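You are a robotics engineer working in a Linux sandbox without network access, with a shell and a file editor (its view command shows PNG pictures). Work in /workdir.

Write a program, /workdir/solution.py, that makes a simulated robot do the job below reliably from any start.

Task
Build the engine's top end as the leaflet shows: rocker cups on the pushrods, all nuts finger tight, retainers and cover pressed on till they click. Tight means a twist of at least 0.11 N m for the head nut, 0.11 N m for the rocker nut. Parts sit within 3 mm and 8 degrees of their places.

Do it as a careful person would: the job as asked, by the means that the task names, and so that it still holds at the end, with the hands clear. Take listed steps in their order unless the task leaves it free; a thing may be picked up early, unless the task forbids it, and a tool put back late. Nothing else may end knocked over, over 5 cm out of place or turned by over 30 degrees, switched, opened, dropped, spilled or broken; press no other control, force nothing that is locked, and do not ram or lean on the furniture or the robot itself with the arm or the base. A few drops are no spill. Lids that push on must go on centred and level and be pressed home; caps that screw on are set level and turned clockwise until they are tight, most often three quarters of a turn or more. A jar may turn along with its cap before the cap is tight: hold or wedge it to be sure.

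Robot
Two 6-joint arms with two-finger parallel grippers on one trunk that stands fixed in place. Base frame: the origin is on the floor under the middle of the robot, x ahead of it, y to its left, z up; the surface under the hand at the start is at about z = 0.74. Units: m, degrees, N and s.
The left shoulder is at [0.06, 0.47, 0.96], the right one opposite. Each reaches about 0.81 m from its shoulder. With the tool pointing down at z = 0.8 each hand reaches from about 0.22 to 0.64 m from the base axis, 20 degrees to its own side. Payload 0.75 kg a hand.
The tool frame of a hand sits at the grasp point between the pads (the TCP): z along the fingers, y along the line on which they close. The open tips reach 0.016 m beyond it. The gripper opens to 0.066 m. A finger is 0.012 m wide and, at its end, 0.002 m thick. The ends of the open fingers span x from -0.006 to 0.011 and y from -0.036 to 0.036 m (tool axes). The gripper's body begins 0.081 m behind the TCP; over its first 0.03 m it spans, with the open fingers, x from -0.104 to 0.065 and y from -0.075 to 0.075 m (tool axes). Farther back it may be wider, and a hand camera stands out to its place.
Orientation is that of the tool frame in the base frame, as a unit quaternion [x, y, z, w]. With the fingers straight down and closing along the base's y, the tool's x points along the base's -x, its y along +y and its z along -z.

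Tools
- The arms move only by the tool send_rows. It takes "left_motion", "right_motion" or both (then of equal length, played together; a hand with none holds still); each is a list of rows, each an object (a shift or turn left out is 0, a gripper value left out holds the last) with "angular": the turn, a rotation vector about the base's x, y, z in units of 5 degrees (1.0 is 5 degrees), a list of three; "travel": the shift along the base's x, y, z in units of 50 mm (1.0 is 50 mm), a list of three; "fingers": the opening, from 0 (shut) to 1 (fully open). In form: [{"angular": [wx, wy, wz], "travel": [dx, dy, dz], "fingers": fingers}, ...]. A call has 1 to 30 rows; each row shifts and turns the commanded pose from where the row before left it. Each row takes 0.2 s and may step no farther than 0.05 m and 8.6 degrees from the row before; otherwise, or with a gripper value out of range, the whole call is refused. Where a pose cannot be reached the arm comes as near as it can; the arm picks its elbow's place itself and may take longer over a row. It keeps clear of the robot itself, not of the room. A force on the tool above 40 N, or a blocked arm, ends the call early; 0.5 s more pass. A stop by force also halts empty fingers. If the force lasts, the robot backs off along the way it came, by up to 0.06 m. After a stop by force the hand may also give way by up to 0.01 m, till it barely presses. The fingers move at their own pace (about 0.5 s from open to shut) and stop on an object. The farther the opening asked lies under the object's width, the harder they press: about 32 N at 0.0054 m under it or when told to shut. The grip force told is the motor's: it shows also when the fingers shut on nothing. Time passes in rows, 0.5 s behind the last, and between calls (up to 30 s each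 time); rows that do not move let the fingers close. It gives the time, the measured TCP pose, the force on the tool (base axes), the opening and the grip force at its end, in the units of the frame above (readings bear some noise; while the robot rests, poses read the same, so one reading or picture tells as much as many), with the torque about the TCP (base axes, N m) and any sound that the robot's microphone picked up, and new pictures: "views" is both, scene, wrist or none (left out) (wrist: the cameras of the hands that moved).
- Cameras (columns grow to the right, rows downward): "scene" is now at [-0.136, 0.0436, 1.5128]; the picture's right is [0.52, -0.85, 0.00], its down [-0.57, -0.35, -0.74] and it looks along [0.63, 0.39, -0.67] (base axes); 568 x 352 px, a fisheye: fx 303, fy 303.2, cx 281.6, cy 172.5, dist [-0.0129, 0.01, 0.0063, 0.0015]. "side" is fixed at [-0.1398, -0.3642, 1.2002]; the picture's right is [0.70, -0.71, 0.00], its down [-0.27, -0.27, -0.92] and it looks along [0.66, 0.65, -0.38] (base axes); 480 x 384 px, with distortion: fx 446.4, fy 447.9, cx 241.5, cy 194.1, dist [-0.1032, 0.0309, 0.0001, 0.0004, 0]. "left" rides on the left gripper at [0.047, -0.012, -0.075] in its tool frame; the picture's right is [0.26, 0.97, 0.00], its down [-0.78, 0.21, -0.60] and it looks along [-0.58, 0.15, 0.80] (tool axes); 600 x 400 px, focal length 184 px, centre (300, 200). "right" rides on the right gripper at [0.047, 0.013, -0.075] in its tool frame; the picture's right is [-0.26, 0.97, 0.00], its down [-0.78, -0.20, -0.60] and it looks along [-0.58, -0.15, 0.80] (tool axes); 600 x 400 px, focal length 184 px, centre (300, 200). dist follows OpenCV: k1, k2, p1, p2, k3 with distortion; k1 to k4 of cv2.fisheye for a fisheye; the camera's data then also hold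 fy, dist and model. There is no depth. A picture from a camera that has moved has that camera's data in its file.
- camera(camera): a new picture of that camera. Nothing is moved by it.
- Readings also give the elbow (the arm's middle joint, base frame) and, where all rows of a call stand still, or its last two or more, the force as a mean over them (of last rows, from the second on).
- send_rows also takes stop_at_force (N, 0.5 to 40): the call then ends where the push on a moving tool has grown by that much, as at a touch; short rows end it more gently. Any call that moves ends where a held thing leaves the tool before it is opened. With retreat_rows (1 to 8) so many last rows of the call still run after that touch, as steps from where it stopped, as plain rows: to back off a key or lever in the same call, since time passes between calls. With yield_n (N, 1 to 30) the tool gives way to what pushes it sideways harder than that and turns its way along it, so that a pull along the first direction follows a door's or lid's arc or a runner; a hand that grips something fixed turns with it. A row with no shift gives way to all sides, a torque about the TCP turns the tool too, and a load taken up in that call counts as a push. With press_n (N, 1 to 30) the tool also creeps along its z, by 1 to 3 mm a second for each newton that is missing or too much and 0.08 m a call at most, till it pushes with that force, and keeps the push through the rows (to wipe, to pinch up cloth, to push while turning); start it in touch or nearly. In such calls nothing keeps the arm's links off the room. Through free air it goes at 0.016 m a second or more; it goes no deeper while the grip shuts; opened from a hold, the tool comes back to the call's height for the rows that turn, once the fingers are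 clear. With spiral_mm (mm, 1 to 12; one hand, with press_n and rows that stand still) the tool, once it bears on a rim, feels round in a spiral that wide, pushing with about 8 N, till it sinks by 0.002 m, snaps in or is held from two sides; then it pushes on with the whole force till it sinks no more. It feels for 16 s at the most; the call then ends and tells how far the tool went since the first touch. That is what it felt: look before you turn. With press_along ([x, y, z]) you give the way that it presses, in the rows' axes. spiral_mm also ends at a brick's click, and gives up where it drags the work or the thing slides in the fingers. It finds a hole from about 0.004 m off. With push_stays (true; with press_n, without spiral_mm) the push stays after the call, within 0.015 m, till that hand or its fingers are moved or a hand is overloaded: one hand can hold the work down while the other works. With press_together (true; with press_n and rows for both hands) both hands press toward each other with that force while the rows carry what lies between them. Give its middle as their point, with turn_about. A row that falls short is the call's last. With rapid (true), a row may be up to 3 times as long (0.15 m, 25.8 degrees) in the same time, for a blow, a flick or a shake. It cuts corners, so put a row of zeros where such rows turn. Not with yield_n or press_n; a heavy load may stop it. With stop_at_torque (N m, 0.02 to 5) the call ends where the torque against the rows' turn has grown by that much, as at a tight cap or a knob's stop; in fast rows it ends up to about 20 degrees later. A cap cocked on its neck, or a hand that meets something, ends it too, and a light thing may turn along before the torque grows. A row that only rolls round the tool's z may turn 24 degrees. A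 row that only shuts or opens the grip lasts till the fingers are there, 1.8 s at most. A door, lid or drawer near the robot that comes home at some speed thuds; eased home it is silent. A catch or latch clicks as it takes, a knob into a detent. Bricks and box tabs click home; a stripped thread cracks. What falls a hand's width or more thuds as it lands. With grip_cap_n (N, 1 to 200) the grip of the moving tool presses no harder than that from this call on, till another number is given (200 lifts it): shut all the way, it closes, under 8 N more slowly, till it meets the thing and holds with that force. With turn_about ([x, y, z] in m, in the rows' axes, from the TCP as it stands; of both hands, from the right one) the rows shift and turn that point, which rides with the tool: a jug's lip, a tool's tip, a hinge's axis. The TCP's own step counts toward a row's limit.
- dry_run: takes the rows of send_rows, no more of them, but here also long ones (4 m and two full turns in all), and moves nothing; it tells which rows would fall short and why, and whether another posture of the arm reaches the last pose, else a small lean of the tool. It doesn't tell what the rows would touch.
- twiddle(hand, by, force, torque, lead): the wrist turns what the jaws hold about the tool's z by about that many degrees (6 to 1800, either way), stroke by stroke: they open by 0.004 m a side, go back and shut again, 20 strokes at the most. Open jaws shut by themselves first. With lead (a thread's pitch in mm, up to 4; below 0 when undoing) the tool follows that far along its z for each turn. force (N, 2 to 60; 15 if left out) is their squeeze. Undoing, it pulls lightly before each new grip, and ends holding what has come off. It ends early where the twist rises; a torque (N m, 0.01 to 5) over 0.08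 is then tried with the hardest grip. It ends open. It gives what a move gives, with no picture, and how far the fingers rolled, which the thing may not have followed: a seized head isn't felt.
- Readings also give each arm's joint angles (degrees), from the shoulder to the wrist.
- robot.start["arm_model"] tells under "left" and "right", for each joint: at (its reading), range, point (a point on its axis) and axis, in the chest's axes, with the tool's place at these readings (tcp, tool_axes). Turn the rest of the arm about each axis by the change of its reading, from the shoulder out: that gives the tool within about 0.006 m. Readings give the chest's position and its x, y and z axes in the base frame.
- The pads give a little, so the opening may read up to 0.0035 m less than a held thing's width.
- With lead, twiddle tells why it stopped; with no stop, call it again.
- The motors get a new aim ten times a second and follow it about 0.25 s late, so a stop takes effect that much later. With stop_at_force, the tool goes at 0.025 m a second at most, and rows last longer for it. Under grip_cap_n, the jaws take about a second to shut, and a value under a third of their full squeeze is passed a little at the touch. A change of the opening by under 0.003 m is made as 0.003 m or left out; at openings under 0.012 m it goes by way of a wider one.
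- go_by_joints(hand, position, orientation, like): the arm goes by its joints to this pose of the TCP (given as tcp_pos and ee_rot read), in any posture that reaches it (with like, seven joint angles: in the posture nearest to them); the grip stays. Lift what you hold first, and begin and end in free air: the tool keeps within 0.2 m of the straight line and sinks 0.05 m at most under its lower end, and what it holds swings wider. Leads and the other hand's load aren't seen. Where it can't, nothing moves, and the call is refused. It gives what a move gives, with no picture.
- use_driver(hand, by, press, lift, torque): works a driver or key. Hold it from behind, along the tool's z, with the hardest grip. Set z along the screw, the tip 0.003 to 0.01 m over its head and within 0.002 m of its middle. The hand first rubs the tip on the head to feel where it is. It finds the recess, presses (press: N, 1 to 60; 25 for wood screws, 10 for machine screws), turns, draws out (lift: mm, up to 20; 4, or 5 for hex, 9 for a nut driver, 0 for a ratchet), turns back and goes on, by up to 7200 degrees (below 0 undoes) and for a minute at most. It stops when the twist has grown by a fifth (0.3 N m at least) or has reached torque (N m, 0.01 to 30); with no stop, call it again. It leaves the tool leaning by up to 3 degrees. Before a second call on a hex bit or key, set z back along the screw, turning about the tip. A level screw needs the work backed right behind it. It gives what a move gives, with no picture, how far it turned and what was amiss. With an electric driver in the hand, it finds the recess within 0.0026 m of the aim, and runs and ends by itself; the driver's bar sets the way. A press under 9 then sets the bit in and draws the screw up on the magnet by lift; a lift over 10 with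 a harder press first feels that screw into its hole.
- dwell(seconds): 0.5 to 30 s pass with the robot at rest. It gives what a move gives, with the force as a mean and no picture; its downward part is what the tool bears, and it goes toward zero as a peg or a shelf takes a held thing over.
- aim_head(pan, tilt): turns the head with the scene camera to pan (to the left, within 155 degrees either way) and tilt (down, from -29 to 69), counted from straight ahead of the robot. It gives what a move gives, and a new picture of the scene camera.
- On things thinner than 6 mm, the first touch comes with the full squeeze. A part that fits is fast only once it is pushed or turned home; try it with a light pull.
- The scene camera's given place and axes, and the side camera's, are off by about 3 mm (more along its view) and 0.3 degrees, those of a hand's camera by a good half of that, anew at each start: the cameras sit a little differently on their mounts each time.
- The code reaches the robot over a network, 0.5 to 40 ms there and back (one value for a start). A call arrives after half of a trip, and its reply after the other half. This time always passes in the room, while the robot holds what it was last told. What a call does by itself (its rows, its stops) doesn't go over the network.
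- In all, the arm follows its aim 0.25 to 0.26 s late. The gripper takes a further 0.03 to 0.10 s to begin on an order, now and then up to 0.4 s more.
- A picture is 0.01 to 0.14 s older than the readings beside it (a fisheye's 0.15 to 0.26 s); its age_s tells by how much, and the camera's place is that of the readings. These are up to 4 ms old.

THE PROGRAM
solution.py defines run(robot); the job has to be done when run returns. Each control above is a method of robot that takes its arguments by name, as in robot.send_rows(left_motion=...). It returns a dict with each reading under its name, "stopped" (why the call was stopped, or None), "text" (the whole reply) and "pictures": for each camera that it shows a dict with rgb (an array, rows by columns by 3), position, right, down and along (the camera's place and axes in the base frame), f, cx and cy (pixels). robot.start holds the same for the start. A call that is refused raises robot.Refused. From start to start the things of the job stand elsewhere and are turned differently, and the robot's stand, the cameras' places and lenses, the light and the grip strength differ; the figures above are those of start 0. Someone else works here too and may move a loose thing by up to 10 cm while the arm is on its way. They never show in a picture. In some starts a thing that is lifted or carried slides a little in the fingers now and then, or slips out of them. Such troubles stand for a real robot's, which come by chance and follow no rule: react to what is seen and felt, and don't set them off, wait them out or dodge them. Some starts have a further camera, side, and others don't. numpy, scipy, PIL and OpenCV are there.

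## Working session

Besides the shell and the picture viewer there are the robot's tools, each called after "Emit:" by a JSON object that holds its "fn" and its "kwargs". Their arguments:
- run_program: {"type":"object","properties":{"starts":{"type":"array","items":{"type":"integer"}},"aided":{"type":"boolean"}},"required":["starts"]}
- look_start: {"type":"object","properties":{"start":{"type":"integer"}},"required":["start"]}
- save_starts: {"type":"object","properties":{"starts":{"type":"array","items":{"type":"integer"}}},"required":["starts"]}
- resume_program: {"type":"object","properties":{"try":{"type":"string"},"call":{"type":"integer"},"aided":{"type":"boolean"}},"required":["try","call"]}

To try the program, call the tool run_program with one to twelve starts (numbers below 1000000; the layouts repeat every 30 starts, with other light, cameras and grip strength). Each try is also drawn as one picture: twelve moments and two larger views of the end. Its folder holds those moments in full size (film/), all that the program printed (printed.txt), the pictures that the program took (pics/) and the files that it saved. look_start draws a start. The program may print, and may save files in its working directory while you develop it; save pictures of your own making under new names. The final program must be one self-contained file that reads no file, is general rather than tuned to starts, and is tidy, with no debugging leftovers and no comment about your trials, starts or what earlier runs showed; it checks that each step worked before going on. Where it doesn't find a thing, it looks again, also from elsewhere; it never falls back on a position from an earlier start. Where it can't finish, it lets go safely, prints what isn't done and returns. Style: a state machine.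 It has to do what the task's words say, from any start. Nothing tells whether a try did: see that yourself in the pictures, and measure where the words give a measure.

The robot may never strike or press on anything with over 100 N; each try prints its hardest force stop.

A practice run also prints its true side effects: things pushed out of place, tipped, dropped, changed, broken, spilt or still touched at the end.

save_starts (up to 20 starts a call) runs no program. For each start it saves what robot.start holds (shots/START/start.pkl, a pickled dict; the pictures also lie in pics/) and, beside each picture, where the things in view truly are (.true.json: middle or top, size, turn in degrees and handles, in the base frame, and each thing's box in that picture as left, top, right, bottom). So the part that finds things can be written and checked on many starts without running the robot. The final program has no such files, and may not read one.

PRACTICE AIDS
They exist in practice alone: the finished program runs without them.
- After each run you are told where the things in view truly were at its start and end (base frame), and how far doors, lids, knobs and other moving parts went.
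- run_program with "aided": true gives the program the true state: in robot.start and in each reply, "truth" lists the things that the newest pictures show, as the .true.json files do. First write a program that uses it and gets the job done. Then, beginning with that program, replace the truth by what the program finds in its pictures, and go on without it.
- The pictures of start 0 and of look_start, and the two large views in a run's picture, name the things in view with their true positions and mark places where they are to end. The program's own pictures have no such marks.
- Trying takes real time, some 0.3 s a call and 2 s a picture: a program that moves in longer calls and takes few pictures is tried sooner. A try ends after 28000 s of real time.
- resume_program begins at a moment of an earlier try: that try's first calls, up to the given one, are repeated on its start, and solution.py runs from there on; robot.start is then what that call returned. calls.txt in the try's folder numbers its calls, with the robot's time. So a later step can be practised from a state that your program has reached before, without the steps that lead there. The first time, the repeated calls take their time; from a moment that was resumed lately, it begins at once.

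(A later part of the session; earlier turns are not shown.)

```bash
cd /workdir; cat src/d_vision.py src/g_find.py
```

```text
# ------------------------------------------------------------------ seeing


# Log ratios against the table: red to green, brightness, blue to green; and how much they scatter.
TINTS = {
    "table": ((0.0, -0.1, 0.0), (0.06, 0.35, 0.05)),
    "copper": ((0.5, 0.0, -0.25), (0.12, 0.3, 0.09)),
    "metal": ((0.11, 0.1, 0.14), (0.07, 0.3, 0.05)),
    "wood": ((0.24, 0.38, -0.13), (0.08, 0.25, 0.07)),
    "red": ((1.0, -0.6, 0.06), (0.25, 0.4, 0.12)),
    "blue": ((-0.12, -0.25, 0.44), (0.13, 0.35, 0.12)),
    "paper": ((0.07, 0.65, 0.16), (0.07, 0.13, 0.06)),
    "dark": ((0.2, -0.9, 0.16), (0.1, 0.3, 0.07)),
}


def sample(image, where):
    """Values of an image at an array of (column, row) places."""
    grid = np.ascontiguousarray(where, np.float32).reshape(len(where), -1, 2)
    values = cv2.remap(image, grid, None, cv2.INTER_LINEAR, borderMode=cv2.BORDER_CONSTANT)
    return values.reshape(where.shape[:-1] + image.shape[2:])


class Fit:
    """Where a shape was found: its pose in the camera's frame, and how well it fits."""

    def __init__(self, pose, offset, spread, support, length):
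        self.pose = pose
        self.offset = offset      # from the guess, in sigmas
        self.spread = spread      # covariance of the offset
        self.support = support    # share of the visible outline that the picture bears out
        self.length = length      # of the visible outline, in pixels
        self.evidence = (support - 0.25) * length


class Picture:
    def __init__(self, data):
        self.rgb = np.asarray(data["rgb"])
        self.focal = np.array([data["f"], data.get("fy", data["f"])], float)
        self.centre = np.array([data["cx"], data["cy"]], float) - 0.5
        self.fisheye = np.array(data["dist"], float) if data.get("model") == "fisheye" else None
        axes = Rotation.from_matrix(np.array([data["right"], data["down"], data["along"]]).T).as_matrix()
        self.pose = frame(np.array(data["position"]) * 1000, axes)
        self.free = np.zeros(self.rgb.shape[:2], np.uint8)
        self.free[2:-2, 2:-2] = 1
        self.colour = cv2.GaussianBlur(self.rgb.astype(np.float32), (0, 0), 0.6)
        self.du = cv2.Scharr(self.colour, cv2.CV_32F, 1, 0, scale=1 / 32)
        self.dv = cv2.Scharr(self.colour, cv2.CV_32F, 0, 1, scale=1 / 32)
        uu, vv, uv = (self.du ** 2).sum(2), (self.dv ** 2).sum(2), (self.du * self.dv).sum(2)
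        self.faint = max(3.0, 2.5 * float(np.sqrt(np.percentile(uu + vv, 40))))
        self.grain = np.dstack([uu - vv, 2 * uv]) / (uu + vv + 4 * self.faint ** 2)[..., None]

    def project(self, points):
        z = np.maximum(points[..., 2:], 1.0)
        xy = points[..., :2] / z
        if self.fisheye is not None:
            r = np.maximum(norm(xy, axis=-1, keepdims=True), 1e-9)
            t = np.arctan(r)
            xy = xy / r * t * np.polyval(np.r_[self.fisheye[::-1], 1], t * t)
        return xy * self.focal + self.centre

    def is_free(self, pixels):
        return sample(self.free, np.round(pixels)[:, None])[:, 0] > 0

    def cover(self, points, margin=2):
        """Takes the convex body round these points out of the picture's use."""
        corners = np.round(np.clip(self.project(points), -4000, 4000)).astype(np.int32)
        hull = cv2.convexHull(corners)
        cv2.fillConvexPoly(self.free, hull, 0)
        cv2.polylines(self.free, [hull], True, 0, 2 * margin)

    def without(self, shapes, screen):
        """The picture with the edges wiped out that belong to these shapes at their poses, but for those behind a screen."""
        keep, other = np.ones(self.free.shape, np.uint8), copy.copy(self)
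        for shape, pose in shapes:
            points, directions, _ = self.outline(shape, pose, [screen] + [pair for pair in shapes if pair[0] is not shape])
            ends = [np.round(8 * self.project(carry(pose, points + way * directions))) for way in (-1.2, 1.2)]
            cv2.polylines(keep, np.stack(ends, 1).astype(np.int32), False, 0, 2, shift=3)
        other.du, other.dv, other.grain = (layer * keep[..., None] for layer in (self.du, self.dv, self.grain))
        return other

    def outline(self, shape, pose, screens=(), anywhere=False):
        """The visible contour points of a shape at pose: their places, their directions, and their pixel lengths."""
        eye = inverse(pose)[:3, 3]
        points, directions, lengths = shape.contour(eye)
        seen = carry(pose, points)
        pixels = self.project(seen)
        keep = np.flatnonzero((seen[:, 2] > 15) & (lengths > 0) & (self.is_free(pixels) | anywhere))
        if len(keep):
            keep = keep[~shape.hides(eye, points[keep])]
        for screen, place in screens:
            back = inverse(place)
            keep = keep[~screen.hides(back[:3, 3], carry(back, seen[keep]), 0.8)]
        ahead = self.project(carry(pose, points[keep] + directions[keep] * 0.1))
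        return points[keep], directions[keep], norm(ahead - pixels[keep], axis=1) * 10 * lengths[keep]

    def linearise(self, pose, points, directions, motions):
        """Pixels, normals there, and how the pixels move with each of the motions."""
        pixels = self.project(carry(pose, points))
        along = self.project(carry(pose, points + directions * 0.1)) - pixels
        normals = along[:, ::-1] * (1, -1) / (norm(along, axis=1, keepdims=True) + 1e-9)
        flow = [(self.project(carry(pose, points + 1e-3 * (m[:3] + np.cross(m[3:], points)))) - pixels) * 1e3 for m in motions.T]
        return pixels, normals, np.stack(flow, 2)

    def nearest_edges(self, pixels, normals, reach):
        """For each pixel: how far along its normal the likeliest edge lies, and how clear that is (0 to 1)."""
        steps = np.arange(-reach - 0.5, reach + 0.6, 0.5)
        where = pixels[:, None] + steps[:, None] * normals[:, None]
        du, dv = sample(self.du, where), sample(self.dv, where)
        nu, nv = normals[:, 0, None, None], normals[:, 1, None, None]
        across, along = norm(du * nu + dv * nv, axis=2), norm(du * nv - dv * nu, axis=2)
        before, here, after = across[:, :-2], across[:, 1:-1], across[:, 2:]
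        clear = np.maximum(here ** 2 - 3 * along[:, 1:-1] ** 2, 0) / (here ** 2 + 2 * self.faint ** 2)
        clear *= (here >= before) & (here > after)
        place = steps[1:-1] + np.clip(0.25 * (after - before) / (2 * here - before - after + 1e-6), -0.25, 0.25)
        best = (clear * here ** 0.3 * np.exp(-(place / reach) ** 2)).argmax(1)
        rows = np.arange(len(pixels))
        return place[rows, best], clear[rows, best]

    def refine(self, shape, guess, motions, offset, screens=(), reaches=(3.0, 2.5, 2.0, 1.5)):
        """Draws the shape on to the edges near it."""
        for i, reach in enumerate(reaches):
            pose = moved(guess, motions @ offset)
            if i % 2 == 0:
                points, directions, lengths = self.outline(shape, pose, screens)
                if len(points) < 6:
                    return Fit(pose, offset, np.eye(len(offset)), 0.0, 0.0)
                share = np.minimum(lengths, 4.0)
            pixels, normals, flow = self.linearise(pose, points, directions, motions)
            slope = np.einsum("ni,nik->nk", normals, flow)
            gap, clear = self.nearest_edges(pixels, normals, reach)
            step = np.zeros(len(offset))
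            for width in (0.7 * reach, 0.45 * reach, 0.35 * reach):
                weight = share * clear / (1 + ((gap - slope @ step) / width) ** 2) ** 2
                sureness = (slope.T * weight) @ slope + np.eye(len(offset))
                step = np.linalg.solve(sureness, slope.T @ (weight * gap) - offset)
            offset = offset + step
        support = share @ (np.minimum(1.5 * clear, 1) * np.exp(-(gap - slope @ step) ** 2)) / share.sum()
        return Fit(moved(guess, motions @ offset), offset, np.linalg.inv(sureness), support, share.sum())

    def candidates(self, shape, guess, motions, screens, count):
        """Offsets, within three sigma of the guess, at which the shape's outline runs with the picture's edges."""
        points, directions, lengths = self.outline(shape, guess, screens)
        if len(points) < 6:
            return []
        pick = np.linspace(0, len(points) - 1, min(len(points), 260)).astype(int)
        share = np.minimum(lengths[pick], 4.0)
        share /= share.sum()
        pixels, normals, flow = self.linearise(guess, points[pick], directions[pick], motions)
        doubled = np.c_[normals[:, 0] ** 2 - normals[:, 1] ** 2, 2 * normals[:, 0] * normals[:, 1]] * share[:, None]
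        slope = np.einsum("ni,nik->nk", normals, flow)
        sizes, ways = np.linalg.eigh((slope.T * share) @ slope)
        sizes, ways = np.sqrt(np.maximum(sizes[::-1], 1e-9)), ways[:, ::-1]
        grain = cv2.GaussianBlur(self.grain * self.free[..., None], (0, 0), 0.8)
        beam = np.zeros((1, len(sizes)))
        for i in np.flatnonzero(sizes > 0.4):
            n = min(int(3 * sizes[i] / 1.2), 24)
            steps = np.linspace(-3, 3, 2 * n + 1) if n else np.zeros(1)
            beam = (beam[:, None] + steps[:, None] * ways[:, i]).reshape(-1, len(sizes))
            beam = beam[norm(beam, axis=1) < 3.8]
            if i:
                where = pixels + np.einsum("nik,bk->bni", flow, beam, optimize=True)
                score = (sample(grain, where) * doubled).sum((1, 2)) - 0.003 * (beam ** 2).sum(1)
                beam = beam[np.argsort(-score)[:150]]
        chosen = []
        for offset in beam:
            if len(chosen) < count and all(norm((offset - c) @ ways * sizes) > 2.2 for c in chosen):
                chosen.append(offset)
        return chosen

    def fit(self, shape, guess, motions, screens=(), count=4):
        """The best pose of a shape near a guess; motions are the one-sigma ways in which the guess may be wrong."""
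        offsets = [np.zeros(motions.shape[1])] + self.candidates(shape, guess, motions, screens, count)
        fits = [self.refine(shape, guess, motions, offset, screens) for offset in offsets]
        length = max(f.length for f in fits)
        best = max(fits, key=lambda f: f.evidence - 0.004 * length * f.offset @ f.offset)
        return self.refine(shape, guess, motions, best.offset, screens, (2.0, 1.5))

    def balanced(self, table):
        """The colours as in TINTS; table lists points that lie mostly on the table."""
        level = np.log(self.colour + 12)
        tint = level - level[..., 1:2] * (1, 0, 1)
        pixels = self.project(table)
        seen = sample(tint, pixels[self.is_free(pixels)][:, None])[:, 0]
        green = seen[:, 0] + seen[:, 2]
        return tint - np.median(seen[(green < np.percentile(green, 60)) & (seen[:, 0] < np.percentile(seen[:, 0], 50))], axis=0)

    def tints(self, table):
        """For each colour in TINTS, how likely each pixel is to show it."""
        tint = self.balanced(table)
        odds = {name: np.exp(-0.5 * (((tint - middle) / width) ** 2).sum(2)) for name, (middle, width) in TINTS.items()}
        total = sum(odds.values()) + 0.02
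        return {name: (value / total).astype(np.float32) for name, value in odds.items()}

    def stain(self, kind, table):
        """How much each pixel has the colour of a kind of thing: steel is bluer than both wood and table, brass yellower."""
        if kind.tints:
            return self.tints(table)[kind.tints[0][0]] * self.free
        blue = self.balanced(table) @ (0.385, 0, 0.923)
        return np.clip(-blue / 0.15 - 0.7 if kind is HEAD_NUT else blue / 0.08 - 0.4, 0, 1).astype(np.float32) * self.free

    def stands_out(self, stain, points):
        """By how much more a stain fills the convex body round these points than a band round that."""
        mask = np.zeros_like(self.free)
        cv2.fillConvexPoly(mask, cv2.convexHull(np.round(np.clip(self.project(points), -4000, 4000)).astype(np.int32)), 1)
        band = cv2.dilate(mask, np.ones((9, 9), np.uint8)) - cv2.dilate(mask, np.ones((3, 3), np.uint8))
        inside, outside = ((stain * area).sum() / ((self.free * area).sum() + 1) for area in (mask, band))
        return inside - outside

    def sweep(self, shape, camera, guesses, span, step):
        """For each guess, the pose near it at which the shape's outline runs best with the picture's edges; the best first."""
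        shifts = np.mgrid[-span:span + 0.1:step, -span:span + 0.1:step, 0:1].reshape(3, -1).T
        grain = cv2.GaussianBlur(self.grain * self.free[..., None], (0, 0), 0.8)
        back, found = inverse(camera), []
        for pose in guesses:
            points, directions, lengths = self.outline(shape, back @ pose, anywhere=True)
            if len(points) < 6:
                continue
            pick = np.linspace(0, len(points) - 1, min(len(points), 200)).astype(int)
            _, normals, _ = self.linearise(back @ pose, points[pick], directions[pick], np.eye(6)[:, :1])
            share = np.minimum(lengths[pick], 4.0)
            doubled = np.c_[normals[:, 0] ** 2 - normals[:, 1] ** 2, 2 * normals[:, 0] * normals[:, 1]] * share[:, None]
            where = self.project(carry(back @ pose, points[pick]) + (shifts @ back[:3, :3].T)[:, None])
            score = (sample(grain, where) * doubled).sum((1, 2)) / share.sum()
            found.append((score.max(), frame(pose[:3, 3] + shifts[score.argmax()], pose[:3, :3])))
        return sorted(found, key=lambda f: -f[0])
# ------------------------------------------------------------------ finding the big things from afar

WORK_AREA = np.mgrid[120:860:8.0, -350:950:8.0, TABLE:TABLE + 1].reshape(3, -1).T


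def table_places(picture, camera, tints):
    """The places of the work area that lie within the outline of the table's top."""
    green = sample(tints["table"], picture.project(carry(inverse(camera), WORK_AREA))[:, None])[:, 0] > 0.6
    grid = green.reshape(len(np.unique(WORK_AREA[:, 0])), -1).astype(np.uint8)
    grid = cv2.morphologyEx(grid, cv2.MORPH_OPEN, np.ones((4, 4), np.uint8))
    if not grid.any():
        return WORK_AREA
    patches = cv2.connectedComponents(grid)[1]
    sizes = np.bincount(patches[patches > 0])
    grid = (sizes[patches] > sizes.max() / 12).astype(np.uint8)
    cv2.fillConvexPoly(grid, cv2.convexHull(cv2.findNonZero(grid)), 1)
    return WORK_AREA[cv2.erode(grid, np.ones((5, 5), np.uint8)).ravel() > 0]


def colour_peaks(picture, camera, tints, kind, places, count):
    """The places, out of a list, round which the picture shows the colours of a kind of thing."""
    back, score = inverse(camera), np.zeros(len(places))
    for name, points, weight in kind.tints:
        where = picture.project(carry(back, places[:, None] + points + kind.rest * UP))
        score += weight * sample(tints[name] * picture.free, where).mean(1)
    peaks = []
    while len(peaks) < count and score.max() > 0.2:
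        peaks.append((places[score.argmax()] + kind.rest * UP, score.max()))
        score[norm(places - places[score.argmax()], axis=1) < 45] = 0
    return peaks


def find_from_afar(picture, camera, tints, kind, shape, screens, places):
    """The pose of a big thing that stands somewhere on the table, and how well the picture bears it out."""
    back, best = inverse(camera), (None, 0.0)
    centred = Shape().add(shape, flat(*-kind.at[:2] * (kind is TRAY)))
    peaks = colour_peaks(picture, camera, tints, kind, places, 14)
    for rank, (place, score) in enumerate(peaks):
        if best[1] > 0.4 and (rank > 2 or score < 0.7 * peaks[0][1]):
            break
        size = np.ptp(shape.edges[:, :2], axis=0).max()
        yaws = np.arange(-120 * DEG, -60 * DEG, 0.03) if kind is LEAFLET else np.arange(0, kind.period, 14 / size)
        guesses = [flat(*place, yaw) for yaw in yaws]
        for _, pose in picture.sweep(centred, camera, guesses, 150 if kind is LEAFLET else 0.1 * size + 12, 3 + size / 150)[:6]:
            fit = picture.fit(centred, back @ pose, slack((3, 3, 1), (0, 0, 3)), screens, 1)
            if fit.support > best[1]:
                pose = camera @ fit.pose @ flat(*-kind.at[:2] * (kind is TRAY))
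                best = flat(*pose[:2, 3], TABLE + kind.rest, heading(pose)), fit.support
    return best


class Scene:
    """The hand's picture, cleared of all that the other things account for, in which a stray thing is looked for."""

    def __init__(self, world, picture, thing, around):
        self.kind, self.around, self.room = thing.kind, around, Room(world, [thing])
        self.camera, self.back = world.camera(), inverse(world.camera())
        picture, self.screens = copy.copy(picture), []
        picture.free = picture.free.copy()
        for other in world.things:
            if other.kind is TRAY:
                self.screens.append((other.shape, self.back @ world.pose(other)))
            elif other is not thing and other.kind is not STAND:
                picture.cover(carry(self.back @ world.pose(other), other.kind.skin), 2 + (other.kind is LEAFLET) * 4)
        self.picture = picture.without(self.screens, (Shape(), np.eye(4)))
        self.places = np.mgrid[-280:281:2.5, -280:281:2.5, 0:1].reshape(3, -1).T + around
        self.places[:, 2] = self.room.floor(self.places)
        seen = carry(self.back, self.places)
        self.in_view = (seen[:, 2] > 40) & (norm(seen, axis=1) < 450)
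        self.stain = self.picture.stain(self.kind, seen[self.in_view & (self.places[:, 2] == TABLE)][::7])

    def spots(self, span, refuted):
        """The places within span at which the thing's colour shows most."""
        places, side = self.places + min(self.kind.width, self.kind.height) / 2 * UP, math.isqrt(len(self.places))
        stain = sample(self.stain, self.picture.project(carry(self.back, places)).reshape(side, side, 2)) * self.in_view.reshape(side, side)
        blur = (2 + self.kind.size / 6) / 2.5
        score = (cv2.GaussianBlur(stain, (0, 0), blur) - cv2.GaussianBlur(stain, (0, 0), 3 * blur)).ravel()
        away = norm((places - self.around)[:, :2], axis=1)
        score *= (away < span) / (1 + (away / 200) ** 2)
        for place in refuted:
            score[norm((places - place)[:, :2], axis=1) < 12] = 0
        spots, least = [], max(0.015, 0.25 * score.max())
        while len(spots) < 5 and score.max() > least:
            spots.append(places[score.argmax()])
            score[norm(places - spots[-1], axis=1) < 10 + self.kind.size / 2] = 0
        return spots

    def guesses(self, spot):
        """The poses in which the thing may rest near a spot, as far as they run with the picture's edges."""
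        kind, found = self.kind, []
        for rest in kind.rests:
            period = (kind.period or 0.1) if lean(rest) < 0.1 else math.pi * (2 - kind.even)
            for level in set(self.room.floor(spot + disc(kind.size / 2, 0)).round()):
                if abs(level - spot[2]) < 40:
                    poses = [flat(*spot[:2], level, yaw) @ rest for yaw in np.arange(0, period, min(7 / kind.size, 0.35))]
                    found += self.picture.sweep(kind.shape, self.camera, poses, 6 + kind.size / 4, 1.2 + kind.size / 80)[:2]
        return [pose for _, pose in sorted(found, key=lambda f: -f[0])[:12]]

    def find(self, span, home=None, refuted=()):
        """The thing's pose, and how well the picture bears it out; at home it may stand in a hole."""
        kind, picture, best = self.kind, self.picture, (None, 0.0)
        guesses = [guess for spot in self.spots(span, refuted) for guess in self.guesses(spot)]
        if home is not None and norm((home[:3, 3] - self.around)[:2]) < span:
            guesses.append(home)
        for guess in guesses:
            fit = picture.fit(kind.shape, self.back @ guess, slack((1.5, 1.5, 0.7), (2, 2, 4), frame(kind.middle, guess[:3, :3].T)), self.screens, 2)
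            whole = np.minimum(picture.outline(kind.shape, fit.pose, anywhere=True)[2], 4).sum()
            contrast = picture.stands_out(self.stain, carry(fit.pose, kind.skin))
            score = fit.support * min(1.0, fit.length / (0.6 * whole + 1)) * (0.5 + 0.7 * contrast) * (1.25 if guess is home else 1.0)
            if score > best[1] and (guess is home or self.room.bears(kind, self.camera @ fit.pose)):
                best = self.camera @ fit.pose, score
        return best
```

```bash
cd /workdir; cat src/f_world.py src/h_hand.py
```

```text
# ------------------------------------------------------------------ where things are, and where the hand truly is

OFFSETS, SAGS, DRIFT, FLANGE, MOUNT = (slice(6 * i, 6 * i + 6) for i in range(5))
DRIFT_SIZE = np.radians([0.08, 0.08, 0.1, 0.2, 0.2, 0.25])
HAND = "hand"


class Thing:
    def __init__(self, kind, pose, parent, slot):
        self.kind = kind
        self.pose = pose          # in its parent's frame
        self.parent = parent      # a thing, HAND, or None for the room
        self.slot = slot          # of its pose's error in the filter
        self.watched = False      # fitted by itself, not as a piece of its parent
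        self.shape = kind.shape
        self.support = None       # in the newest picture; None if it was hardly in view


def is_seen(thing):
    return (thing.support or 0.0) > 0.42


class World:
    """A Kalman filter over the errors of the arm's readings, the camera's mount and the poses of all things."""

    def __init__(self, chain, start):
        self.chain = chain
        tool = frame(np.array(start["left_tcp_pos"]) * 1000, Rotation.from_quat(start["left_ee_rot"]).as_matrix())
        self.mount = inverse(tool) @ Picture(start["pictures"]["left"]).pose
        self.flange = np.eye(4)
        self.errors = np.zeros(18)
        self.spread = np.diag(np.r_[np.radians([1.2, 0.6, 0.8, 3.5, 2.5, 2.5]), np.radians([0.01, 0.3, 0.3, 0.6, 0.6, 0.01]), DRIFT_SIZE,
                                    0.5, 0.5, 0.5, np.radians([0.3, 0.3, 0.3]), 1, 1, 3, np.radians([0.12, 0.12, 0.12])] ** 2)
        self.things = []
        self.q = chain.rest

    def angle_errors(self, q):
        return self.errors[OFFSETS] + self.errors[SAGS] * self.chain.loads(q) + self.errors[DRIFT]

    def true_angles(self, q):
        return q + self.angle_errors(q)

    def tool(self, q=None):
        return self.chain.pose(self.true_angles(self.q if q is None else q)) @ self.flange

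    def solve(self, pose, q=None):
        """The joint readings at which the tool truly has this pose, or None if there are none."""
        wanted = pose @ inverse(self.flange)
        if norm(wanted[:3, 3] - WRIST * wanted[:3, 2] - self.chain.shoulder) > REACH + 7:
            return None
        q = self.chain.seed(wanted) if q is None else self.true_angles(q)
        for _ in range(20):
            reached, motions = self.chain.forward(q)
            step = np.linalg.solve(motions, difference(wanted, reached))
            q = q + step * min(1.0, 0.4 / (abs(step).max() + 1e-12))
            if abs(step).max() < 1e-4:
                q = q - self.angle_errors(q - self.angle_errors(q))
                inside = (q > self.chain.limits[:, 0] + 0.1).all() and (q < self.chain.limits[:, 1] - 0.1).all()
                return q if inside and q[2] > 18 * DEG else None
        return None

    def wrist_bend(self, pose):
        """The wrist is hard to steer where it is nearly straight."""
        q = self.solve(pose)
        return 0.0 if q is None else q[4]

    def arm_is_at(self, q):
        """The part of the arm's error that no model explains fades as the arm moves on, and new error grows."""
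        keep = np.ones(len(self.spread))
        keep[DRIFT] = math.exp(-norm((q - self.q) * (1, 1, 1, 0.6, 0.6, 0.4)) / (30 * DEG) - 0.004)
        self.errors[DRIFT] *= keep[DRIFT]
        self.spread *= np.outer(keep, keep)
        self.spread[DRIFT, DRIFT] += np.diag((1 - keep[DRIFT] ** 2) * DRIFT_SIZE ** 2)
        self.q = q

    def add(self, kind, pose, parent=None):
        size = len(self.spread)
        self.spread = np.pad(self.spread, (0, 6))
        self.things.append(Thing(kind, pose, parent, slice(size, size + 6)))
        return self.things[-1]

    def loosen(self, thing, motions):
        self.spread[thing.slot, thing.slot] += motions @ motions.T

    def put(self, thing, parent, pose, motions):
        """Forgets where a thing was."""
        thing.parent, thing.pose = parent, pose
        self.spread[thing.slot, :] = self.spread[:, thing.slot] = 0
        self.loosen(thing, motions)

    def pose(self, thing):
        if thing is None:
            return np.eye(4)
        return self.tool() if thing == HAND else self.pose(thing.parent) @ thing.pose

    def slopes(self, thing):
        """How each unknown of the filter moves a thing (base frame, about its origin)."""
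        if thing is None:
            return np.zeros((6, len(self.spread)))
        if thing != HAND:
            slopes = self.slopes(thing.parent)
            slopes[:, thing.slot] += adjoint(self.pose(thing))
            return slopes
        pose, motions = self.chain.forward(self.true_angles(self.q))
        slopes = self.slopes(None)
        slopes[:, OFFSETS] = slopes[:, DRIFT] = adjoint(frame(pose[:3, 3])) @ motions
        slopes[:, SAGS] = slopes[:, OFFSETS] * self.chain.loads(self.q)
        slopes[:, FLANGE] = adjoint(pose @ self.flange)
        return slopes

    def hand_over(self, thing, parent):
        """From now on the thing goes with another parent."""
        pose = self.pose(thing)
        change = np.eye(len(self.spread))
        change[thing.slot] = adjoint(inverse(pose)) @ (self.slopes(thing) - self.slopes(parent))
        self.spread = change @ self.spread @ change.T
        thing.parent, thing.pose = parent, inverse(self.pose(parent)) @ pose

    def turn_over(self, thing):
        """Takes the other end of a thing whose ends are alike for its top."""
        change = np.eye(len(self.spread))
        change[thing.slot, thing.slot] = adjoint(thing.kind.over_end)
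        thing.pose, self.spread = thing.pose @ thing.kind.over_end, change @ self.spread @ change.T

    def lay(self, thing, pose):
        """A loose thing has been found at pose; a long one may be propped up at one end."""
        give = 1 + 2 * (thing.kind is PUSHROD)
        self.put(thing, None, pose, slack((1.5, 1.5, give), (1.5 * give, 1.5 * give, 4), frame(thing.kind.middle, pose[:3, :3].T)))

    def correct(self, change):
        self.errors += change[:18]
        self.flange, self.mount = moved(self.flange, change[FLANGE]), moved(self.mount, change[MOUNT])
        for thing in self.things:
            thing.pose = moved(thing.pose, change[thing.slot])

    def tell(self, slopes, misses, sigmas):
        """Takes in what is known without a picture: slopes times the unknowns should come to misses."""
        gain = self.spread @ slopes.T @ np.linalg.inv(slopes @ self.spread @ slopes.T + np.diag(np.square(sigmas)))
        self.correct(gain @ misses)
        self.spread -= gain @ slopes @ self.spread

    def family(self, thing):
        """The shape of a thing with all that is fitted along with it."""
        shape = Shape().add(thing.shape)
        for child in self.things:
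            if child.parent is thing and not child.watched:
                shape.add(self.family(child), child.pose)
        return shape

    def camera(self):
        return self.tool() @ self.mount

    def observe(self, picture, thing, shape, screens=(), least=0.45, blur=(0.12, 0.06), count=4):
        """Fits a thing in a picture of the hand's camera, and learns from it if the picture bears it out."""
        pose, camera = self.pose(thing), self.camera()
        slopes = self.slopes(thing) - self.slopes(HAND)
        slopes[:, MOUNT] -= adjoint(camera)
        slopes = adjoint(inverse(pose)) @ slopes
        floor = slack(*blur, inverse(pose) @ self.tool()) if thing is None else slack(*blur)
        motions = np.linalg.cholesky(slopes @ self.spread @ slopes.T + floor @ floor.T)
        fit = picture.fit(shape, inverse(camera) @ pose, motions, screens, count)
        if fit.support > least:
            gain = self.spread @ slopes.T @ np.linalg.inv(motions).T
            self.correct(gain @ fit.offset)
            self.spread -= gain @ (np.eye(6) - fit.spread) @ gain.T
            self.spread = (self.spread + self.spread.T) / 2
        return fit

    def mask_fingers(self, picture, gap):
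        for points in both_sides(FINGER, gap) + both_sides(KNUCKLE, gap):
            picture.cover(carry(inverse(self.mount), points), 1)

    def screens(self, thing, shapes):
        back = inverse(self.camera())
        return [(shape, back @ self.pose(other)) for other, shape in shapes.items() if other is not thing]

    def shapes(self):
        return {thing: self.family(thing) for thing in self.things if thing.watched}

    def length_in_view(self, picture, thing, shapes, tool):
        """How much of a thing's outline the hand's camera would see from this pose of the tool, in pixels."""
        def in_camera(other):
            carried = other.parent == HAND
            return inverse(self.mount) @ other.pose if carried else inverse(tool @ self.mount) @ self.pose(other)

        screens = [(shape, in_camera(other)) for other, shape in shapes.items() if other is not thing]
        return np.minimum(picture.outline(shapes[thing], in_camera(thing), screens)[2], 4).sum()

    def allow_slip(self, picture, thing, shapes):
        """A part may slide down between the pads or, more rarely, swing round in them; the picture tells whether it has."""
        guess, screens = inverse(self.mount) @ thing.pose, self.screens(thing, shapes)
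        pivot = inverse(thing.pose) @ flat(3, 0, 10)
        slide = slack((0.2, 0.2, 2.5), 0.3, frame(axes=self.pose(thing)[:3, :3].T))
        swing = slack((3, 0.3, 3), (1, 7, 1), pivot)
        stay, angles = picture.fit(thing.shape, guess, slack(0.3, 0.5), screens, 0), np.radians([0, -20, 20, -40, 40])
        if stay.support > 0.35:
            picture, angles = picture.without(screens, (thing.shape, guess)), [0.0]
            stay = picture.fit(thing.shape, guess, slack(0.3, 0.5), screens, 0)
        trials = [(guess @ pivot @ frame(axes=spin((0, angle, 0))) @ inverse(pivot), swing, 0.22) for angle in angles]
        bar, ways = stay.evidence, None
        for start, motions, margin in [(guess, slide, 0.13)] + trials:
            fit = picture.fit(thing.shape, start, motions, screens, 6)
            gain = fit.evidence - margin * max(stay.length, 60)
            if fit.support > 0.36 + margin and gain > bar:
                thing.pose, ways, bar = self.mount @ fit.pose, motions, gain
        if ways is not None:
            self.loosen(thing, ways / 4)
        self.loosen(thing, slide / 10)

    def reconsider(self, picture, thing, pose, motions, margin):
        """Takes a thing to be at another pose, if the picture bears that out better by margin."""
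        fit = picture.fit(thing.shape, inverse(self.camera()) @ pose, motions, self.screens(thing, self.shapes()))
        if fit.length < 25 or fit.support < max(0.45, (thing.support or 0) + margin):
            return False
        self.put(thing, thing.parent, inverse(self.pose(thing.parent)) @ self.camera() @ fit.pose, motions / 2)
        thing.support = fit.support
        return True

    def sight_rod(self, picture, thing):
        """A pushrod swings easily between the pads, and only its ends show by how much."""
        self.loosen(thing, np.c_[slack((0, 0, 2), 0), slack((0.4, 0.2, 0), (0.5, 5, 0), inverse(thing.pose) @ flat(3, 0, 7))])
        return self.observe(picture, thing, ROD_ENDS, self.screens(thing, self.shapes()), count=10)

    def study(self, picture, gap):
        """Fits all watched things in a picture of the hand's camera, the best seen first."""
        self.mask_fingers(picture, gap)
        shapes = self.shapes()
        lengths = {thing: self.length_in_view(picture, thing, shapes, self.tool()) for thing in shapes}
        for thing in sorted(shapes, key=lambda t: -lengths[t]):
            thing.support = None
            if lengths[thing] > (150 if thing.kind.tints else 25):
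                if thing.parent == HAND:
                    self.allow_slip(picture, thing, shapes)
                thing.support = self.observe(picture, thing, shapes[thing], self.screens(thing, shapes)).support

    def pinch(self, thing, spot):
        """The shutting pads draw a spot of a part to their middle and square the part up."""
        self.hand_over(thing, HAND)
        kind = thing.kind
        self.loosen(thing, slack((0.4, 5, 0.4), (5, 1.0, 5 if kind.period or lean(self.pose(thing)) > 1 else 0.1), frame(spot, thing.pose[:3, :3].T)))
        for _ in range(2):
            closing, ways = thing.pose[1, :3], [UP]
            if abs(closing[2]) > 0.7:
                ways = list(np.eye(3)[:2])
            elif kind.closings:
                ways.append(np.cross(UP, min((spin(c * DEG * UP)[:, 0] for c in kind.closings), key=lambda v: v @ closing)))
            slopes = np.zeros((1 + len(ways), len(self.spread)))
            slopes[:, thing.slot] = [np.r_[closing, np.cross(spot, closing)]] + [np.r_[0, 0, 0, np.cross(way, closing)] for way in ways]
            misses = [-carry(thing.pose, spot)[1]] + [-closing @ way for way in ways]
            self.tell(slopes, np.array(misses), [0.25] + [0.7 * DEG] * len(ways))
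# ------------------------------------------------------------------ moving the hand among the things


class Trouble(Exception):
    """A step did not work out."""


class Room:
    """All that the hand may run into."""

    def __init__(self, world, without=()):
        self.items = [(thing.kind, inverse(world.pose(thing)), norm(thing.kind.skin, axis=1).max())
                      for thing in world.things if thing.parent != HAND and thing not in without]

    def clearance(self, points, sizes=0.0, enough=30.0):
        sizes = np.broadcast_to(sizes, len(points))
        least = min(enough, (points[:, 2] - TABLE - sizes).min())
        for kind, back, radius in self.items:
            local = carry(back, points)
            near = norm(local, axis=1) - sizes < radius + least
            if near.any():
                least = min(least, (kind.shape.distance(local[near]) - sizes[near]).min())
        return least

    def floor(self, points):
        """The height of what lies uppermost at each of these places."""
        tops = [kind.shape.top(carry(back, points)) + inverse(back)[2, 3] for kind, back, _ in self.items if kind is not LEAFLET]
        return np.max(tops + [np.full(len(points), TABLE)], axis=0)

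    def bears(self, kind, pose):
        """Whether a thing at pose rests on something and runs into nothing."""
        return self.clearance(carry(raised(pose, 3.5), kind.skin)) > -2.0 and self.clearance(carry(pose, kind.skin)) < 3.0


class Hand:
    """The left hand: it goes to true poses, and looks."""

    def __init__(self, robot):
        self.robot = robot
        self.arm = Arm(robot)
        self.world = World(self.arm.chain, robot.start)
        self.picture = None
        self.grip_gap = 0.0    # between the pads, when they shut on what they hold

    @property
    def held(self):
        return next((thing for thing in self.world.things if thing.parent == HAND), None)

    def has_lost_hold(self):
        return self.held and self.arm.gap < self.grip_gap - 3.5

    def bear(self, weight):
        """A change of the payload bends the arm in a way that the readings do not show."""
        change = weight - self.arm.stiction.payload
        self.world.spread[OFFSETS, OFFSETS] += np.diag(np.radians([0.005, 0.03, 0.03, 0.06, 0.06, 0.02]) * change) ** 2
        self.arm.stiction.payload = weight

    def note(self, look):
        """Takes in the arm's newest reply."""
        self.world.arm_is_at(self.arm.q)
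        if look:
            data = self.arm.reply.get("pictures", {}).get("left") or self.robot.camera(camera="left")["pictures"]["left"]
            self.picture = Picture(data)
            self.world.study(self.picture, self.arm.gap)

    def look(self):
        self.arm.reply.pop("pictures", None)
        self.note(True)

    def follow(self, path, opening=None, look=False, free=True):
        done = self.arm.follow(path, opening, look, free)
        if self.has_lost_hold():
            self.note(False)
            raise Trouble(f"the {self.held.kind.name} has left the fingers")
        self.note(look)
        return done

    def fingers(self, opening, look=False, **options):
        self.arm.fingers(opening, look, **options)
        self.note(look)

    def straight_path(self, start, goal, q, step):
        change = difference(goal, start)
        count = int(max(norm(change[:3]) / step, norm(change[3:]) / (6 * DEG))) + 1
        path = []
        for share in np.arange(1, count + 1) / count:
            q = self.world.solve(nudged(start, share * change), q)
            if q is None:
                return None
            path.append(q)
        return path

    def line(self, goal, step=8.0, point=(0, 0, TIP), still=0.7, **options):
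        """Goes straight to goal. Wrist joints that would turn by less than `still` degrees stay at rest, since they
        move in jerks; the arm's big joints then bring the given point of the tool to its place."""
        world, now = self.world, self.arm.q
        path = self.straight_path(world.tool(), goal, now, step)
        if path is None:
            raise Trouble("a pose is out of reach")
        resting = abs(path[-1] - now) < np.radians([0, 0, 0, still, still, still])
        for q in path:
            wanted = carry(world.tool(q), point)
            q[resting] = now[resting]
            for _ in range(2):
                pose, motions = world.chain.forward(world.true_angles(q))
                place = carry(pose @ world.flange, point)
                slope = motions[:3, :3] + np.cross(motions[3:, :3].T, place - pose[:3, 3]).T
                q[:3] += np.linalg.solve(slope.T @ slope + 25 * np.eye(3), slope.T @ (wanted - place))
        path = np.array(path)
        idle = abs(path - now).max(0) < 0.025 * DEG
        path[:, idle] = now[idle]
        return self.follow(path, **options)

    def home_in(self, goal, beside, above, tries=4, step=3.0, point=(0, 0, TIP), free=True):
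        """Goes to a goal that each new picture corrects, till a point of the tool is near enough to its place."""
        for _ in range(tries):
            self.line(goal(), step, point, look=True, free=free)
            miss = carry(self.world.tool(), point) - carry(goal(), point)
            if norm(miss[:2]) < beside and abs(miss[2]) < above:
                return True
        return False

    def drawn_in(self, pose):
        """The pose, drawn toward the shoulder as far as it takes to reach it."""
        away = pose[:3, 3] - WRIST * pose[:3, 2] - self.world.chain.shoulder
        allowed = math.sqrt(max((REACH - 16) ** 2 - away[2] ** 2, 0))
        return frame(pose[:3, 3] - unit(away * (1, 1, 0)) * max(0.0, norm(away[:2]) - allowed), pose[:3, :3])

    def body(self, gaps):
        points, sizes = (np.concatenate(part) for part in zip(*[hand_points(gap) for gap in gaps]))
        if self.held:
            skin = carry(self.held.pose, self.held.kind.skin)
            points, sizes = np.r_[points, skin], np.r_[sizes, np.zeros(len(skin))]
        return points, sizes

    def travel(self, goal, opening=None, look=True):
        """Goes to goal over everything: up, across and down, no higher than it has to."""
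        world, room = self.world, Room(self.world)
        start, first, last = world.tool(), self.arm.q, world.solve(goal)
        if last is None:
            raise Trouble("a pose is out of reach")
        points, sizes = self.body([self.arm.gap] if opening is None else np.linspace(self.arm.gap, opening, 3))

        def clearance(q):
            return room.clearance(carry(world.tool(q), points), sizes)

        ends, best = (clearance(first), clearance(last)), (-1e9, None)
        low, high = sorted((start[2, 3], goal[2, 3]))
        for level in [low] + list(np.arange(high, max(high, TABLE + 340) + 1, 20)):
            corners = [first]
            for pose, q in ((start, first), (goal, last)):
                corners.append(world.solve(self.drawn_in(raised(pose, level - pose[2, 3])), q) if level > pose[2, 3] + 1 else q)
            if any(q is None for q in corners):
                continue
            path, way = self.timed(corners + [last])
            wanted = np.minimum(18, np.minimum(ends[0] - 1.5 + 0.25 * way, ends[1] - 1.5 + 0.25 * (way[-1] - way)))
            spare = min(clearance(q) - need for q, need in zip(path, wanted))
            if spare > best[0]:
                best = spare, path
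            if spare > 0:
                break
        if best[0] < -12:
            raise Trouble("there is no free way")
        if not self.follow(best[1], opening, look):
            raise Trouble("the arm was stopped on its way")

    def usable(self, stances, opening=None):
        room, (points, sizes) = Room(self.world), self.body([opening or self.arm.gap])
        return [tool for tool in stances if self.world.solve(tool) is not None and room.clearance(carry(tool, points), sizes) > 14]

    def view(self, thing, stances, opening=None):
        """Goes to the one of these poses from which a thing is seen best, and looks."""
        stances, shapes = self.usable(stances, opening), self.world.shapes()
        if stances:
            self.travel(max(stances, key=lambda tool: self.world.length_in_view(self.picture, thing, shapes, tool)), opening)

    def timed(self, corners):
        """Rows through a list of joint angles, slow at the corners; and the way covered at each row."""
        path, way = [], [0.0]
        for a, b in zip(corners, corners[1:]):
            change = difference(self.world.chain.pose(b), self.world.chain.pose(a))
            length = max(norm(change[:3]), 4.0 * abs(b - a).max() / DEG)
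            if length > 0.5:
                count = int(length / 24 + 2.2)
                shares = (1 - np.cos(np.arange(1, count + 1) * math.pi / count)) / 2
                path += [a + share * (b - a) for share in shares]
                way += list(way[-1] + shares * length)
        return (path, np.array(way[1:])) if path else ([corners[-1]], np.zeros(1))
```

```bash
cd /workdir; cat src/i_survey.py src/j_plan.py
```

```text
# ------------------------------------------------------------------ looking for things

RIGHT_REST = (300.0, -480.0, 1030.0)
LOOKOUT = frame((290, 500, 1080), pointing(0))
HEAD_AIMS = ((28, 48), (40, 52), (15, 44))


def stances_round(place, distances, heights, tilts):
    """Poses of the tool all round a place, with the camera looking toward it."""
    return [frame(place + height * UP - distance * spin(yaw * UP)[:, 0], pointing(yaw, tilt * DEG))
            for yaw in np.radians(range(-150, 151, 30)) for distance in distances for height in heights for tilt in tilts]


class Scout:
    """Finds the big things with the head's camera, and all else with the hand's."""

    def __init__(self, robot, hand):
        self.robot, self.hand, self.world = robot, hand, hand.world
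        self.ground = WORK_AREA    # places that are known to be on the table

    def clear_view(self):
        """Parks the right arm, which has no part in the work, and lifts the left one out of the head's view."""
        arm, reply = self.hand.arm, self.robot.start
        for _ in range(4):
            shift = np.array(RIGHT_REST) - np.array(reply["right_tcp_pos"]) * 1000
            count = int(norm(shift) / 30)
            if count:
                reply = arm.take(self.robot.send_rows(right_motion=[{"travel": (shift / (count + 1) / 50).tolist()}] * (count + 1), views="none"))
        arm.relax()
        self.hand.note(False)
        self.hand.follow(self.hand.timed([arm.q, self.world.solve(LOOKOUT)])[0], OPEN)

    def find_big(self, things):
        """Looks for big things on the table, from three aims of the head if need be. Returns those not found."""
        world, missing = self.world, list(things)
        for pan, tilt in HEAD_AIMS:
            picture = Picture(self.robot.aim_head(pan=pan, tilt=tilt)["pictures"]["scene"])
            back = inverse(picture.pose)
            tints = picture.tints(carry(back, WORK_AREA[abs(WORK_AREA[:, :2] - (450, 350)).max(1) < 220]))
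            places = table_places(picture, picture.pose, tints)
            places = places[norm((places - world.chain.shoulder)[:, :2], axis=1) < REACH + WRIST]
            for thing in list(missing):
                for other in world.things:
                    if other.kind.tints and other.parent is None and other not in missing:
                        picture.cover(carry(back @ other.pose, other.kind.skin), 1)
                pose, support = find_from_afar(picture, picture.pose, tints, thing.kind, world.family(thing), (), places)
                if support > 0.3:
                    world.put(thing, None, pose, slack((6, 6, 1), (0.1, 0.1, 1.5)))
                    missing.remove(thing)
            if not missing:
                break
        return missing

    def find_kit(self):
        world, kit = self.world, {}
        for kind in (BLOCK, TRAY, GASKET, COVER, LEAFLET, CYLINDER_HEAD):
            kit[kind] = [world.add(kind, np.eye(4))]
            kit[kind][0].watched = kind is not LEAFLET
        big = list(world.things)
        for kind, places in TRAY_PLACES.items():
            kit[kind] = [world.add(kind, flat(x, y), kit[TRAY][0]) for x, y in places]
        for thing in self.find_big(big):
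            if thing.kind is not LEAFLET:
                raise Trouble(f"the {thing.kind.name} is nowhere to be seen")
            world.things.remove(thing)
        hull = cv2.convexHull(np.concatenate([carry(thing.pose, thing.kind.skin)[:, :2] for thing in big if thing.watched]).astype(np.float32))
        self.ground = np.array([place for place in WORK_AREA[::2] if cv2.pointPolygonTest(hull, place[:2], True) > 22])
        cover = kit[COVER][0]
        if abs(wrap(heading(cover.pose) - heading(kit[BLOCK][0].pose))) > 90 * DEG:
            cover.pose = cover.pose @ flat(yaw=math.pi)
        return kit

    def gauge_arm(self, kit):
        """Learns where the fingers are in the hand's picture, and how the arm's readings err."""
        world, hand = self.world, self.hand
        block, tray = world.pose(kit[BLOCK][0])[:3, 3], carry(world.pose(kit[TRAY][0]), (0, 60, 0))
        world.observe(Picture(self.robot.camera(camera="left")["pictures"]["left"]), HAND, finger_shape(hand.arm.gap), least=0.3)
        hand.travel(frame((block[0] - 30, block[1], TABLE + 300), pointing(0)), look=False)
        picture = Picture(self.robot.camera(camera="left")["pictures"]["left"])
        world.mask_fingers(picture, hand.arm.gap)
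        everything = Shape()
        for thing, shape in world.shapes().items():
            everything.add(shape, world.pose(thing))
        world.observe(picture, None, everything, least=0.25, blur=(4, 0.5), count=10)
        world.study(picture, hand.arm.gap)
        for (x, y, _), height, yaw, tilt in ((block, 230, -70, 5), (tray, 170, -40, 20), (block, 200, 50, 15), (block, 170, 0, 0)):
            goal = hand.drawn_in(frame((x, y, TABLE + height), pointing(yaw * DEG, tilt * DEG)))
            if world.solve(goal) is not None:
                hand.travel(goal)

    def turned_round(self, thing):
        """From afar a big thing looks much the same either way round; the hand's picture decides."""
        pose = self.world.pose(thing) @ flat(yaw=math.pi)
        return self.world.reconsider(self.hand.picture, thing, pose, slack((5, 5, 1), (0.5, 0.5, 2)), 0.05)

    def aimed_at(self, place, distance, yaws):
        """Poses of the tool from which the camera has a place in its free view, beside the fingers."""
        toward = math.atan2(*(place - self.world.chain.shoulder)[1::-1])
        target = self.world.mount[:3, 3] + distance * unit((-0.2, 0.07, 1))
        turns = [pointing(toward + yaw * DEG, tilt * DEG) for tilt in (0, 15, 30, 45) for yaw in yaws]
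        return [frame(place - axes @ target, axes) for axes in turns]

    def look_close(self, thing, pose, home=None):
        """Tells whether a thing is about at pose, and learns how it lies there."""
        kind, place = thing.kind, carry(pose, thing.kind.middle)
        self.world.lay(thing, pose)
        self.hand.view(thing, [tool for far in (135, 175) for tool in self.aimed_at(place, far + kind.size, range(-120, 121, 40))], OPEN)
        pose, score = Scene(self.world, self.hand.picture, thing, place).find(25 + kind.size / 3, home)
        if score > 0.4:
            self.world.lay(thing, pose)
        return score > 0.4

    def find_again(self, thing, around, home, refuted):
        """Looks for a stray thing from more and more places; refuted gathers the spots that turn out to be something else."""
        world, hand = self.world, self.hand
        around = np.r_[around[:2], TABLE + 10]
        lookouts = [(around, yaw) for yaw in (0, 75, -75)] + [(around + 130 * spin(bearing * DEG * UP)[:, 0], 0) for bearing in range(0, 360, 60)]
        for place, yaw in lookouts:
            stances = hand.usable([tool for far in (250, 320) for tool in self.aimed_at(place, far + thing.kind.size / 3, [yaw])], OPEN)
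            if stances:
                hand.travel(stances[0], OPEN)
            pose, score = Scene(world, hand.picture, thing, around).find(270, home, refuted)
            if score > 0.27:
                if self.look_close(thing, pose, home):
                    return
                refuted.append(carry(pose, thing.kind.middle))
        if thing.kind.tints:
            hand.travel(LOOKOUT, look=False)
            if not self.find_big([thing]):
                return
        raise Trouble(f"the {thing.kind.name} is nowhere to be seen")
# ------------------------------------------------------------------ choosing grips


def grip_pose(kind, pose, axes, rake=0.0):
    """The tool's pose for taking a thing at pose; with rake, the thing lies that far off the middle of the fingers."""
    tool = frame(carry(pose, kind.at) - axes @ (kind.pinch + (0, rake, 0)), axes)
    lowest = carry(tool, np.concatenate(both_sides(TIP_CORNERS, kind.width + 2 * abs(rake))))[:, 2].min()
    return raised(tool, max(pose[2, 3] + kind.low, TABLE - 0.8) - lowest)


def reach(world, tool):
    return norm(tool[:3, 3] - WRIST * tool[:3, 2] - world.chain.shoulder)


def lever(world, tool):
    """How far out the weight of the hand and its load acts on the shoulder."""
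    return norm((tool[:3, 3] - 0.63 * WRIST * tool[:3, 2] - world.chain.shoulder)[:2])


def stance_cost(world, room, tool, opening, rise):
    """How awkward it is to come down by `rise` to this pose of the tool; None if it cannot be done."""
    if max(reach(world, tool), reach(world, raised(tool, rise))) > REACH + 8:
        return None
    q, above = world.solve(tool), world.solve(raised(tool, rise))
    if q is None or above is None or min(q[2], above[2]) < 30 * DEG or abs(q[4]) < 10 * DEG:
        return None
    points, sizes = hand_points(opening)
    clear = [room.clearance(carry(raised(tool, height), points), sizes, 10) for height in (0, 6, 18)]
    if min(clear) < -1.5:
        return None
    return (3 * max(0.0, 1 - min(clear)) + 0.4 * max(0.0, 7 - min(clear[1:])) + (q[5] / (80 * DEG)) ** 2
            + (q[3] / (50 * DEG)) ** 2 + max(0.0, 45 - q[2] / DEG) / 10)


class Grip:
    """A grip on a part that stands upright."""

    def __init__(self, kind, yaw, tilt, roll, rake):
        self.kind, self.yaw, self.tilt, self.roll, self.rake = kind, yaw, tilt, roll, rake
        self.spot = np.r_[kind.at[:2], min(kind.low + 5, kind.height)]    # the point of the part between the pads
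        self.width = kind.width
        self.opening = min(OPEN, kind.width + kind.spare + 2 * abs(rake))
        self.depth = kind.height - kind.low    # how far the fingertips come down beside the part
        self.serves = True                     # the part can be fitted in this grip

    def tool(self, pose, above=0.0):
        """Round things are gripped at a yaw in the room, all others at a yaw of their own."""
        yaw = self.yaw + (heading(pose) if self.kind.closings else 0.0)
        return raised(grip_pose(self.kind, pose, pointing(yaw, self.tilt, self.roll), self.rake), above)


def choose_grip(world, thing, tilts, target, rise):
    """The handiest grip on a thing; if a target is given, the same grip must serve there too."""
    kind, pose, room = thing.kind, world.pose(thing), Room(world, [thing] + [other for other in world.things if other.kind is STAND and thing.kind is GASKET])
    yaws = np.radians([c - 90 for c in kind.closings] if kind.closings else range(-180, 180, 12))
    best = (math.inf, None)
    for rake, roll in ((0, 0), (9, 0), (-9, 0), (18, 0), (-18, 0), (18, 8), (-18, -8), (18, -8), (-18, 8)):
        for tilt in tilts:
            for yaw in yaws:
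                cost = abs(tilt - kind.tilt) / 8 + abs(rake) / 3 + abs(roll) + 3 * bool(kind.pitch and tilt)
                grip = Grip(kind, yaw, tilt * DEG, roll * DEG, rake)
                stances = [grip.tool(pose)] + ([] if target is None else [target @ inverse(pose) @ grip.tool(pose)])
                for tool, opening in zip(stances, (grip.opening, kind.width + 8)):
                    more = stance_cost(world, room, tool, opening, rise) if cost < best[0] else None
                    cost = math.inf if more is None else cost + more
                if cost < best[0]:
                    best = cost, grip
        if kind is not ROCKER:
            break
    return best[1]


class SideGrip:
    """A grip on a part that has fallen over; its yaw counts from the heading of the part's long axis."""

    def __init__(self, kind, yaw, tilt, waist):
        self.kind, self.yaw, self.tilt = kind, yaw, tilt
        self.spot = np.array([0.0, 0.0, waist])
        self.width = kind.height if abs(math.sin(yaw)) > 0.5 else kind.width
        self.opening = self.width + 11
        self.depth = kind.width
        # The hand leans over the part's top for the grip, and may lean the other way to stand the part up.
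        self.turn = -tilt * math.cos(yaw) + (40 if tilt > 0 else 48) * DEG
        self.serves = kind is PUSHROD and tilt < 0 and self.turn > 78 * DEG and waist < 75

    def tool(self, pose, above=0.0):
        kind, spot = self.kind, carry(pose, self.spot)
        long = pose[:3, 1 if kind is ROCKER else 2]
        axes = pointing(math.atan2(long[1], long[0]) + self.yaw, self.tilt)
        tool = frame(spot - axes @ (3.3, 0, TIP - (1 if kind is ROCKER else 5)), axes)
        return raised(tool, above + max(0.0, spot[2] - kind.width / 2 - 0.5 - carry(tool, TIP_CORNERS)[:, 2].min()))


def choose_side_grip(world, room, kind, pose):
    """The cost of the handiest grip on a fallen part, and that grip; best is one in which the part can be stood up."""
    waists = {PUSHROD: (68, 95), ROCKER: (7,)}.get(kind, [max(kind.height - 7, kind.height / 2)])
    options, best = [], (math.inf, None)
    for yaw in (0, 180, 90, -90)[:4 if kind.size < 25 else 2]:
        for tilt in range(-40, 49, 4):
            for waist in waists if yaw % 180 == 0 else [kind.height / 2]:
                grip = SideGrip(kind, yaw * DEG, tilt * DEG, waist)
                stands = grip.serves if kind is PUSHROD else kind is not ROCKER and grip.turn > 92 * DEG - kind.topple
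                options.append((22 - grip.turn / DEG / 4 if stands else 14 + abs(tilt) / 8 + yaw % 180 / 30, grip))
    for cost, grip in sorted(options, key=lambda option: option[0]):
        more = stance_cost(world, room, grip.tool(pose), grip.opening, 30) if cost < best[0] else None
        if more is not None and cost + more < best[0]:
            best = cost + more, grip
    return best


def open_spots(world, room, ground, radius):
    """Level places within easy reach, with as much room round them as may be."""
    places = np.c_[ground[:, :2], room.floor(ground)]
    places = places[np.ptp([room.floor(places + point) for point in disc(radius + 8, 0)], axis=0) < 1]
    others = np.concatenate([carry(inverse(back), kind.skin) for kind, back, _ in room.items])
    free = np.array([norm((others[others[:, 2] > place[2] + 3] - place)[:, :2], axis=1).min() for place in places])
    score = np.minimum(free, 100) - 0.3 * abs(norm((places - world.chain.shoulder)[:, :2], axis=1) - 400)
    score[(free < radius + 12) | (places[:, 2] > TABLE + 12)] = -np.inf
    spots = []
    while len(spots) < 10 and score.max() > -np.inf:
        spots.append(places[score.argmax()])
        score[norm(places - spots[-1], axis=1) < 40] = -np.inf
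    return spots


def choose_spot(world, thing, ground, opening):
    """The tool's pose for letting go of a held part so that it settles as nearly upright as may be, and its pose then."""
    kind, room, wrist = thing.kind, Room(world), -thing.pose[2, :3]
    spots, fingers = open_spots(world, room, ground, kind.size / 2), np.concatenate(both_sides(FINGER, opening))
    for rest in kind.rests:
        lying, best = lean(rest) > 1, (math.inf, None, None)
        if lying and kind is not ROCKER:
            rest = rest @ flat(yaw=math.atan2(rest[2, 1], rest[2, 0]) - math.atan2(wrist[1], wrist[0]))
        for short, drop in [(kind.topple * share, drop) for drop in (0.5, 8, 16) for share in (0, 0.4, 0.7, 1)]:
            held = frame(axes=swing(rest[:3, :3] @ wrist, UP, short)) @ rest
            tool = held @ inverse(thing.pose)
            height = drop - min(carry(held, kind.skin)[:, 2].min(), carry(tool, fingers)[:, 2].min())
            for place in [flat(*spot, yaw * DEG) for spot in spots for yaw in range(0, 360, 30)] * bool(lean(tool) > 114 * DEG):
                cost = short / DEG / 3 + drop
                more = stance_cost(world, room, raised(place, height) @ tool, opening, 25) if cost < best[0] else None
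                cost = math.inf if more is None else cost + more
                if lying and cost < best[0]:
                    cost += choose_side_grip(world, room, kind, place @ rest)[0]
                if cost < best[0]:
                    best = cost, raised(place, height) @ tool, place @ rest
        if best[1] is not None:
            return best[1:]
    raise Trouble(f"there is no room to set the {kind.name} down")
```

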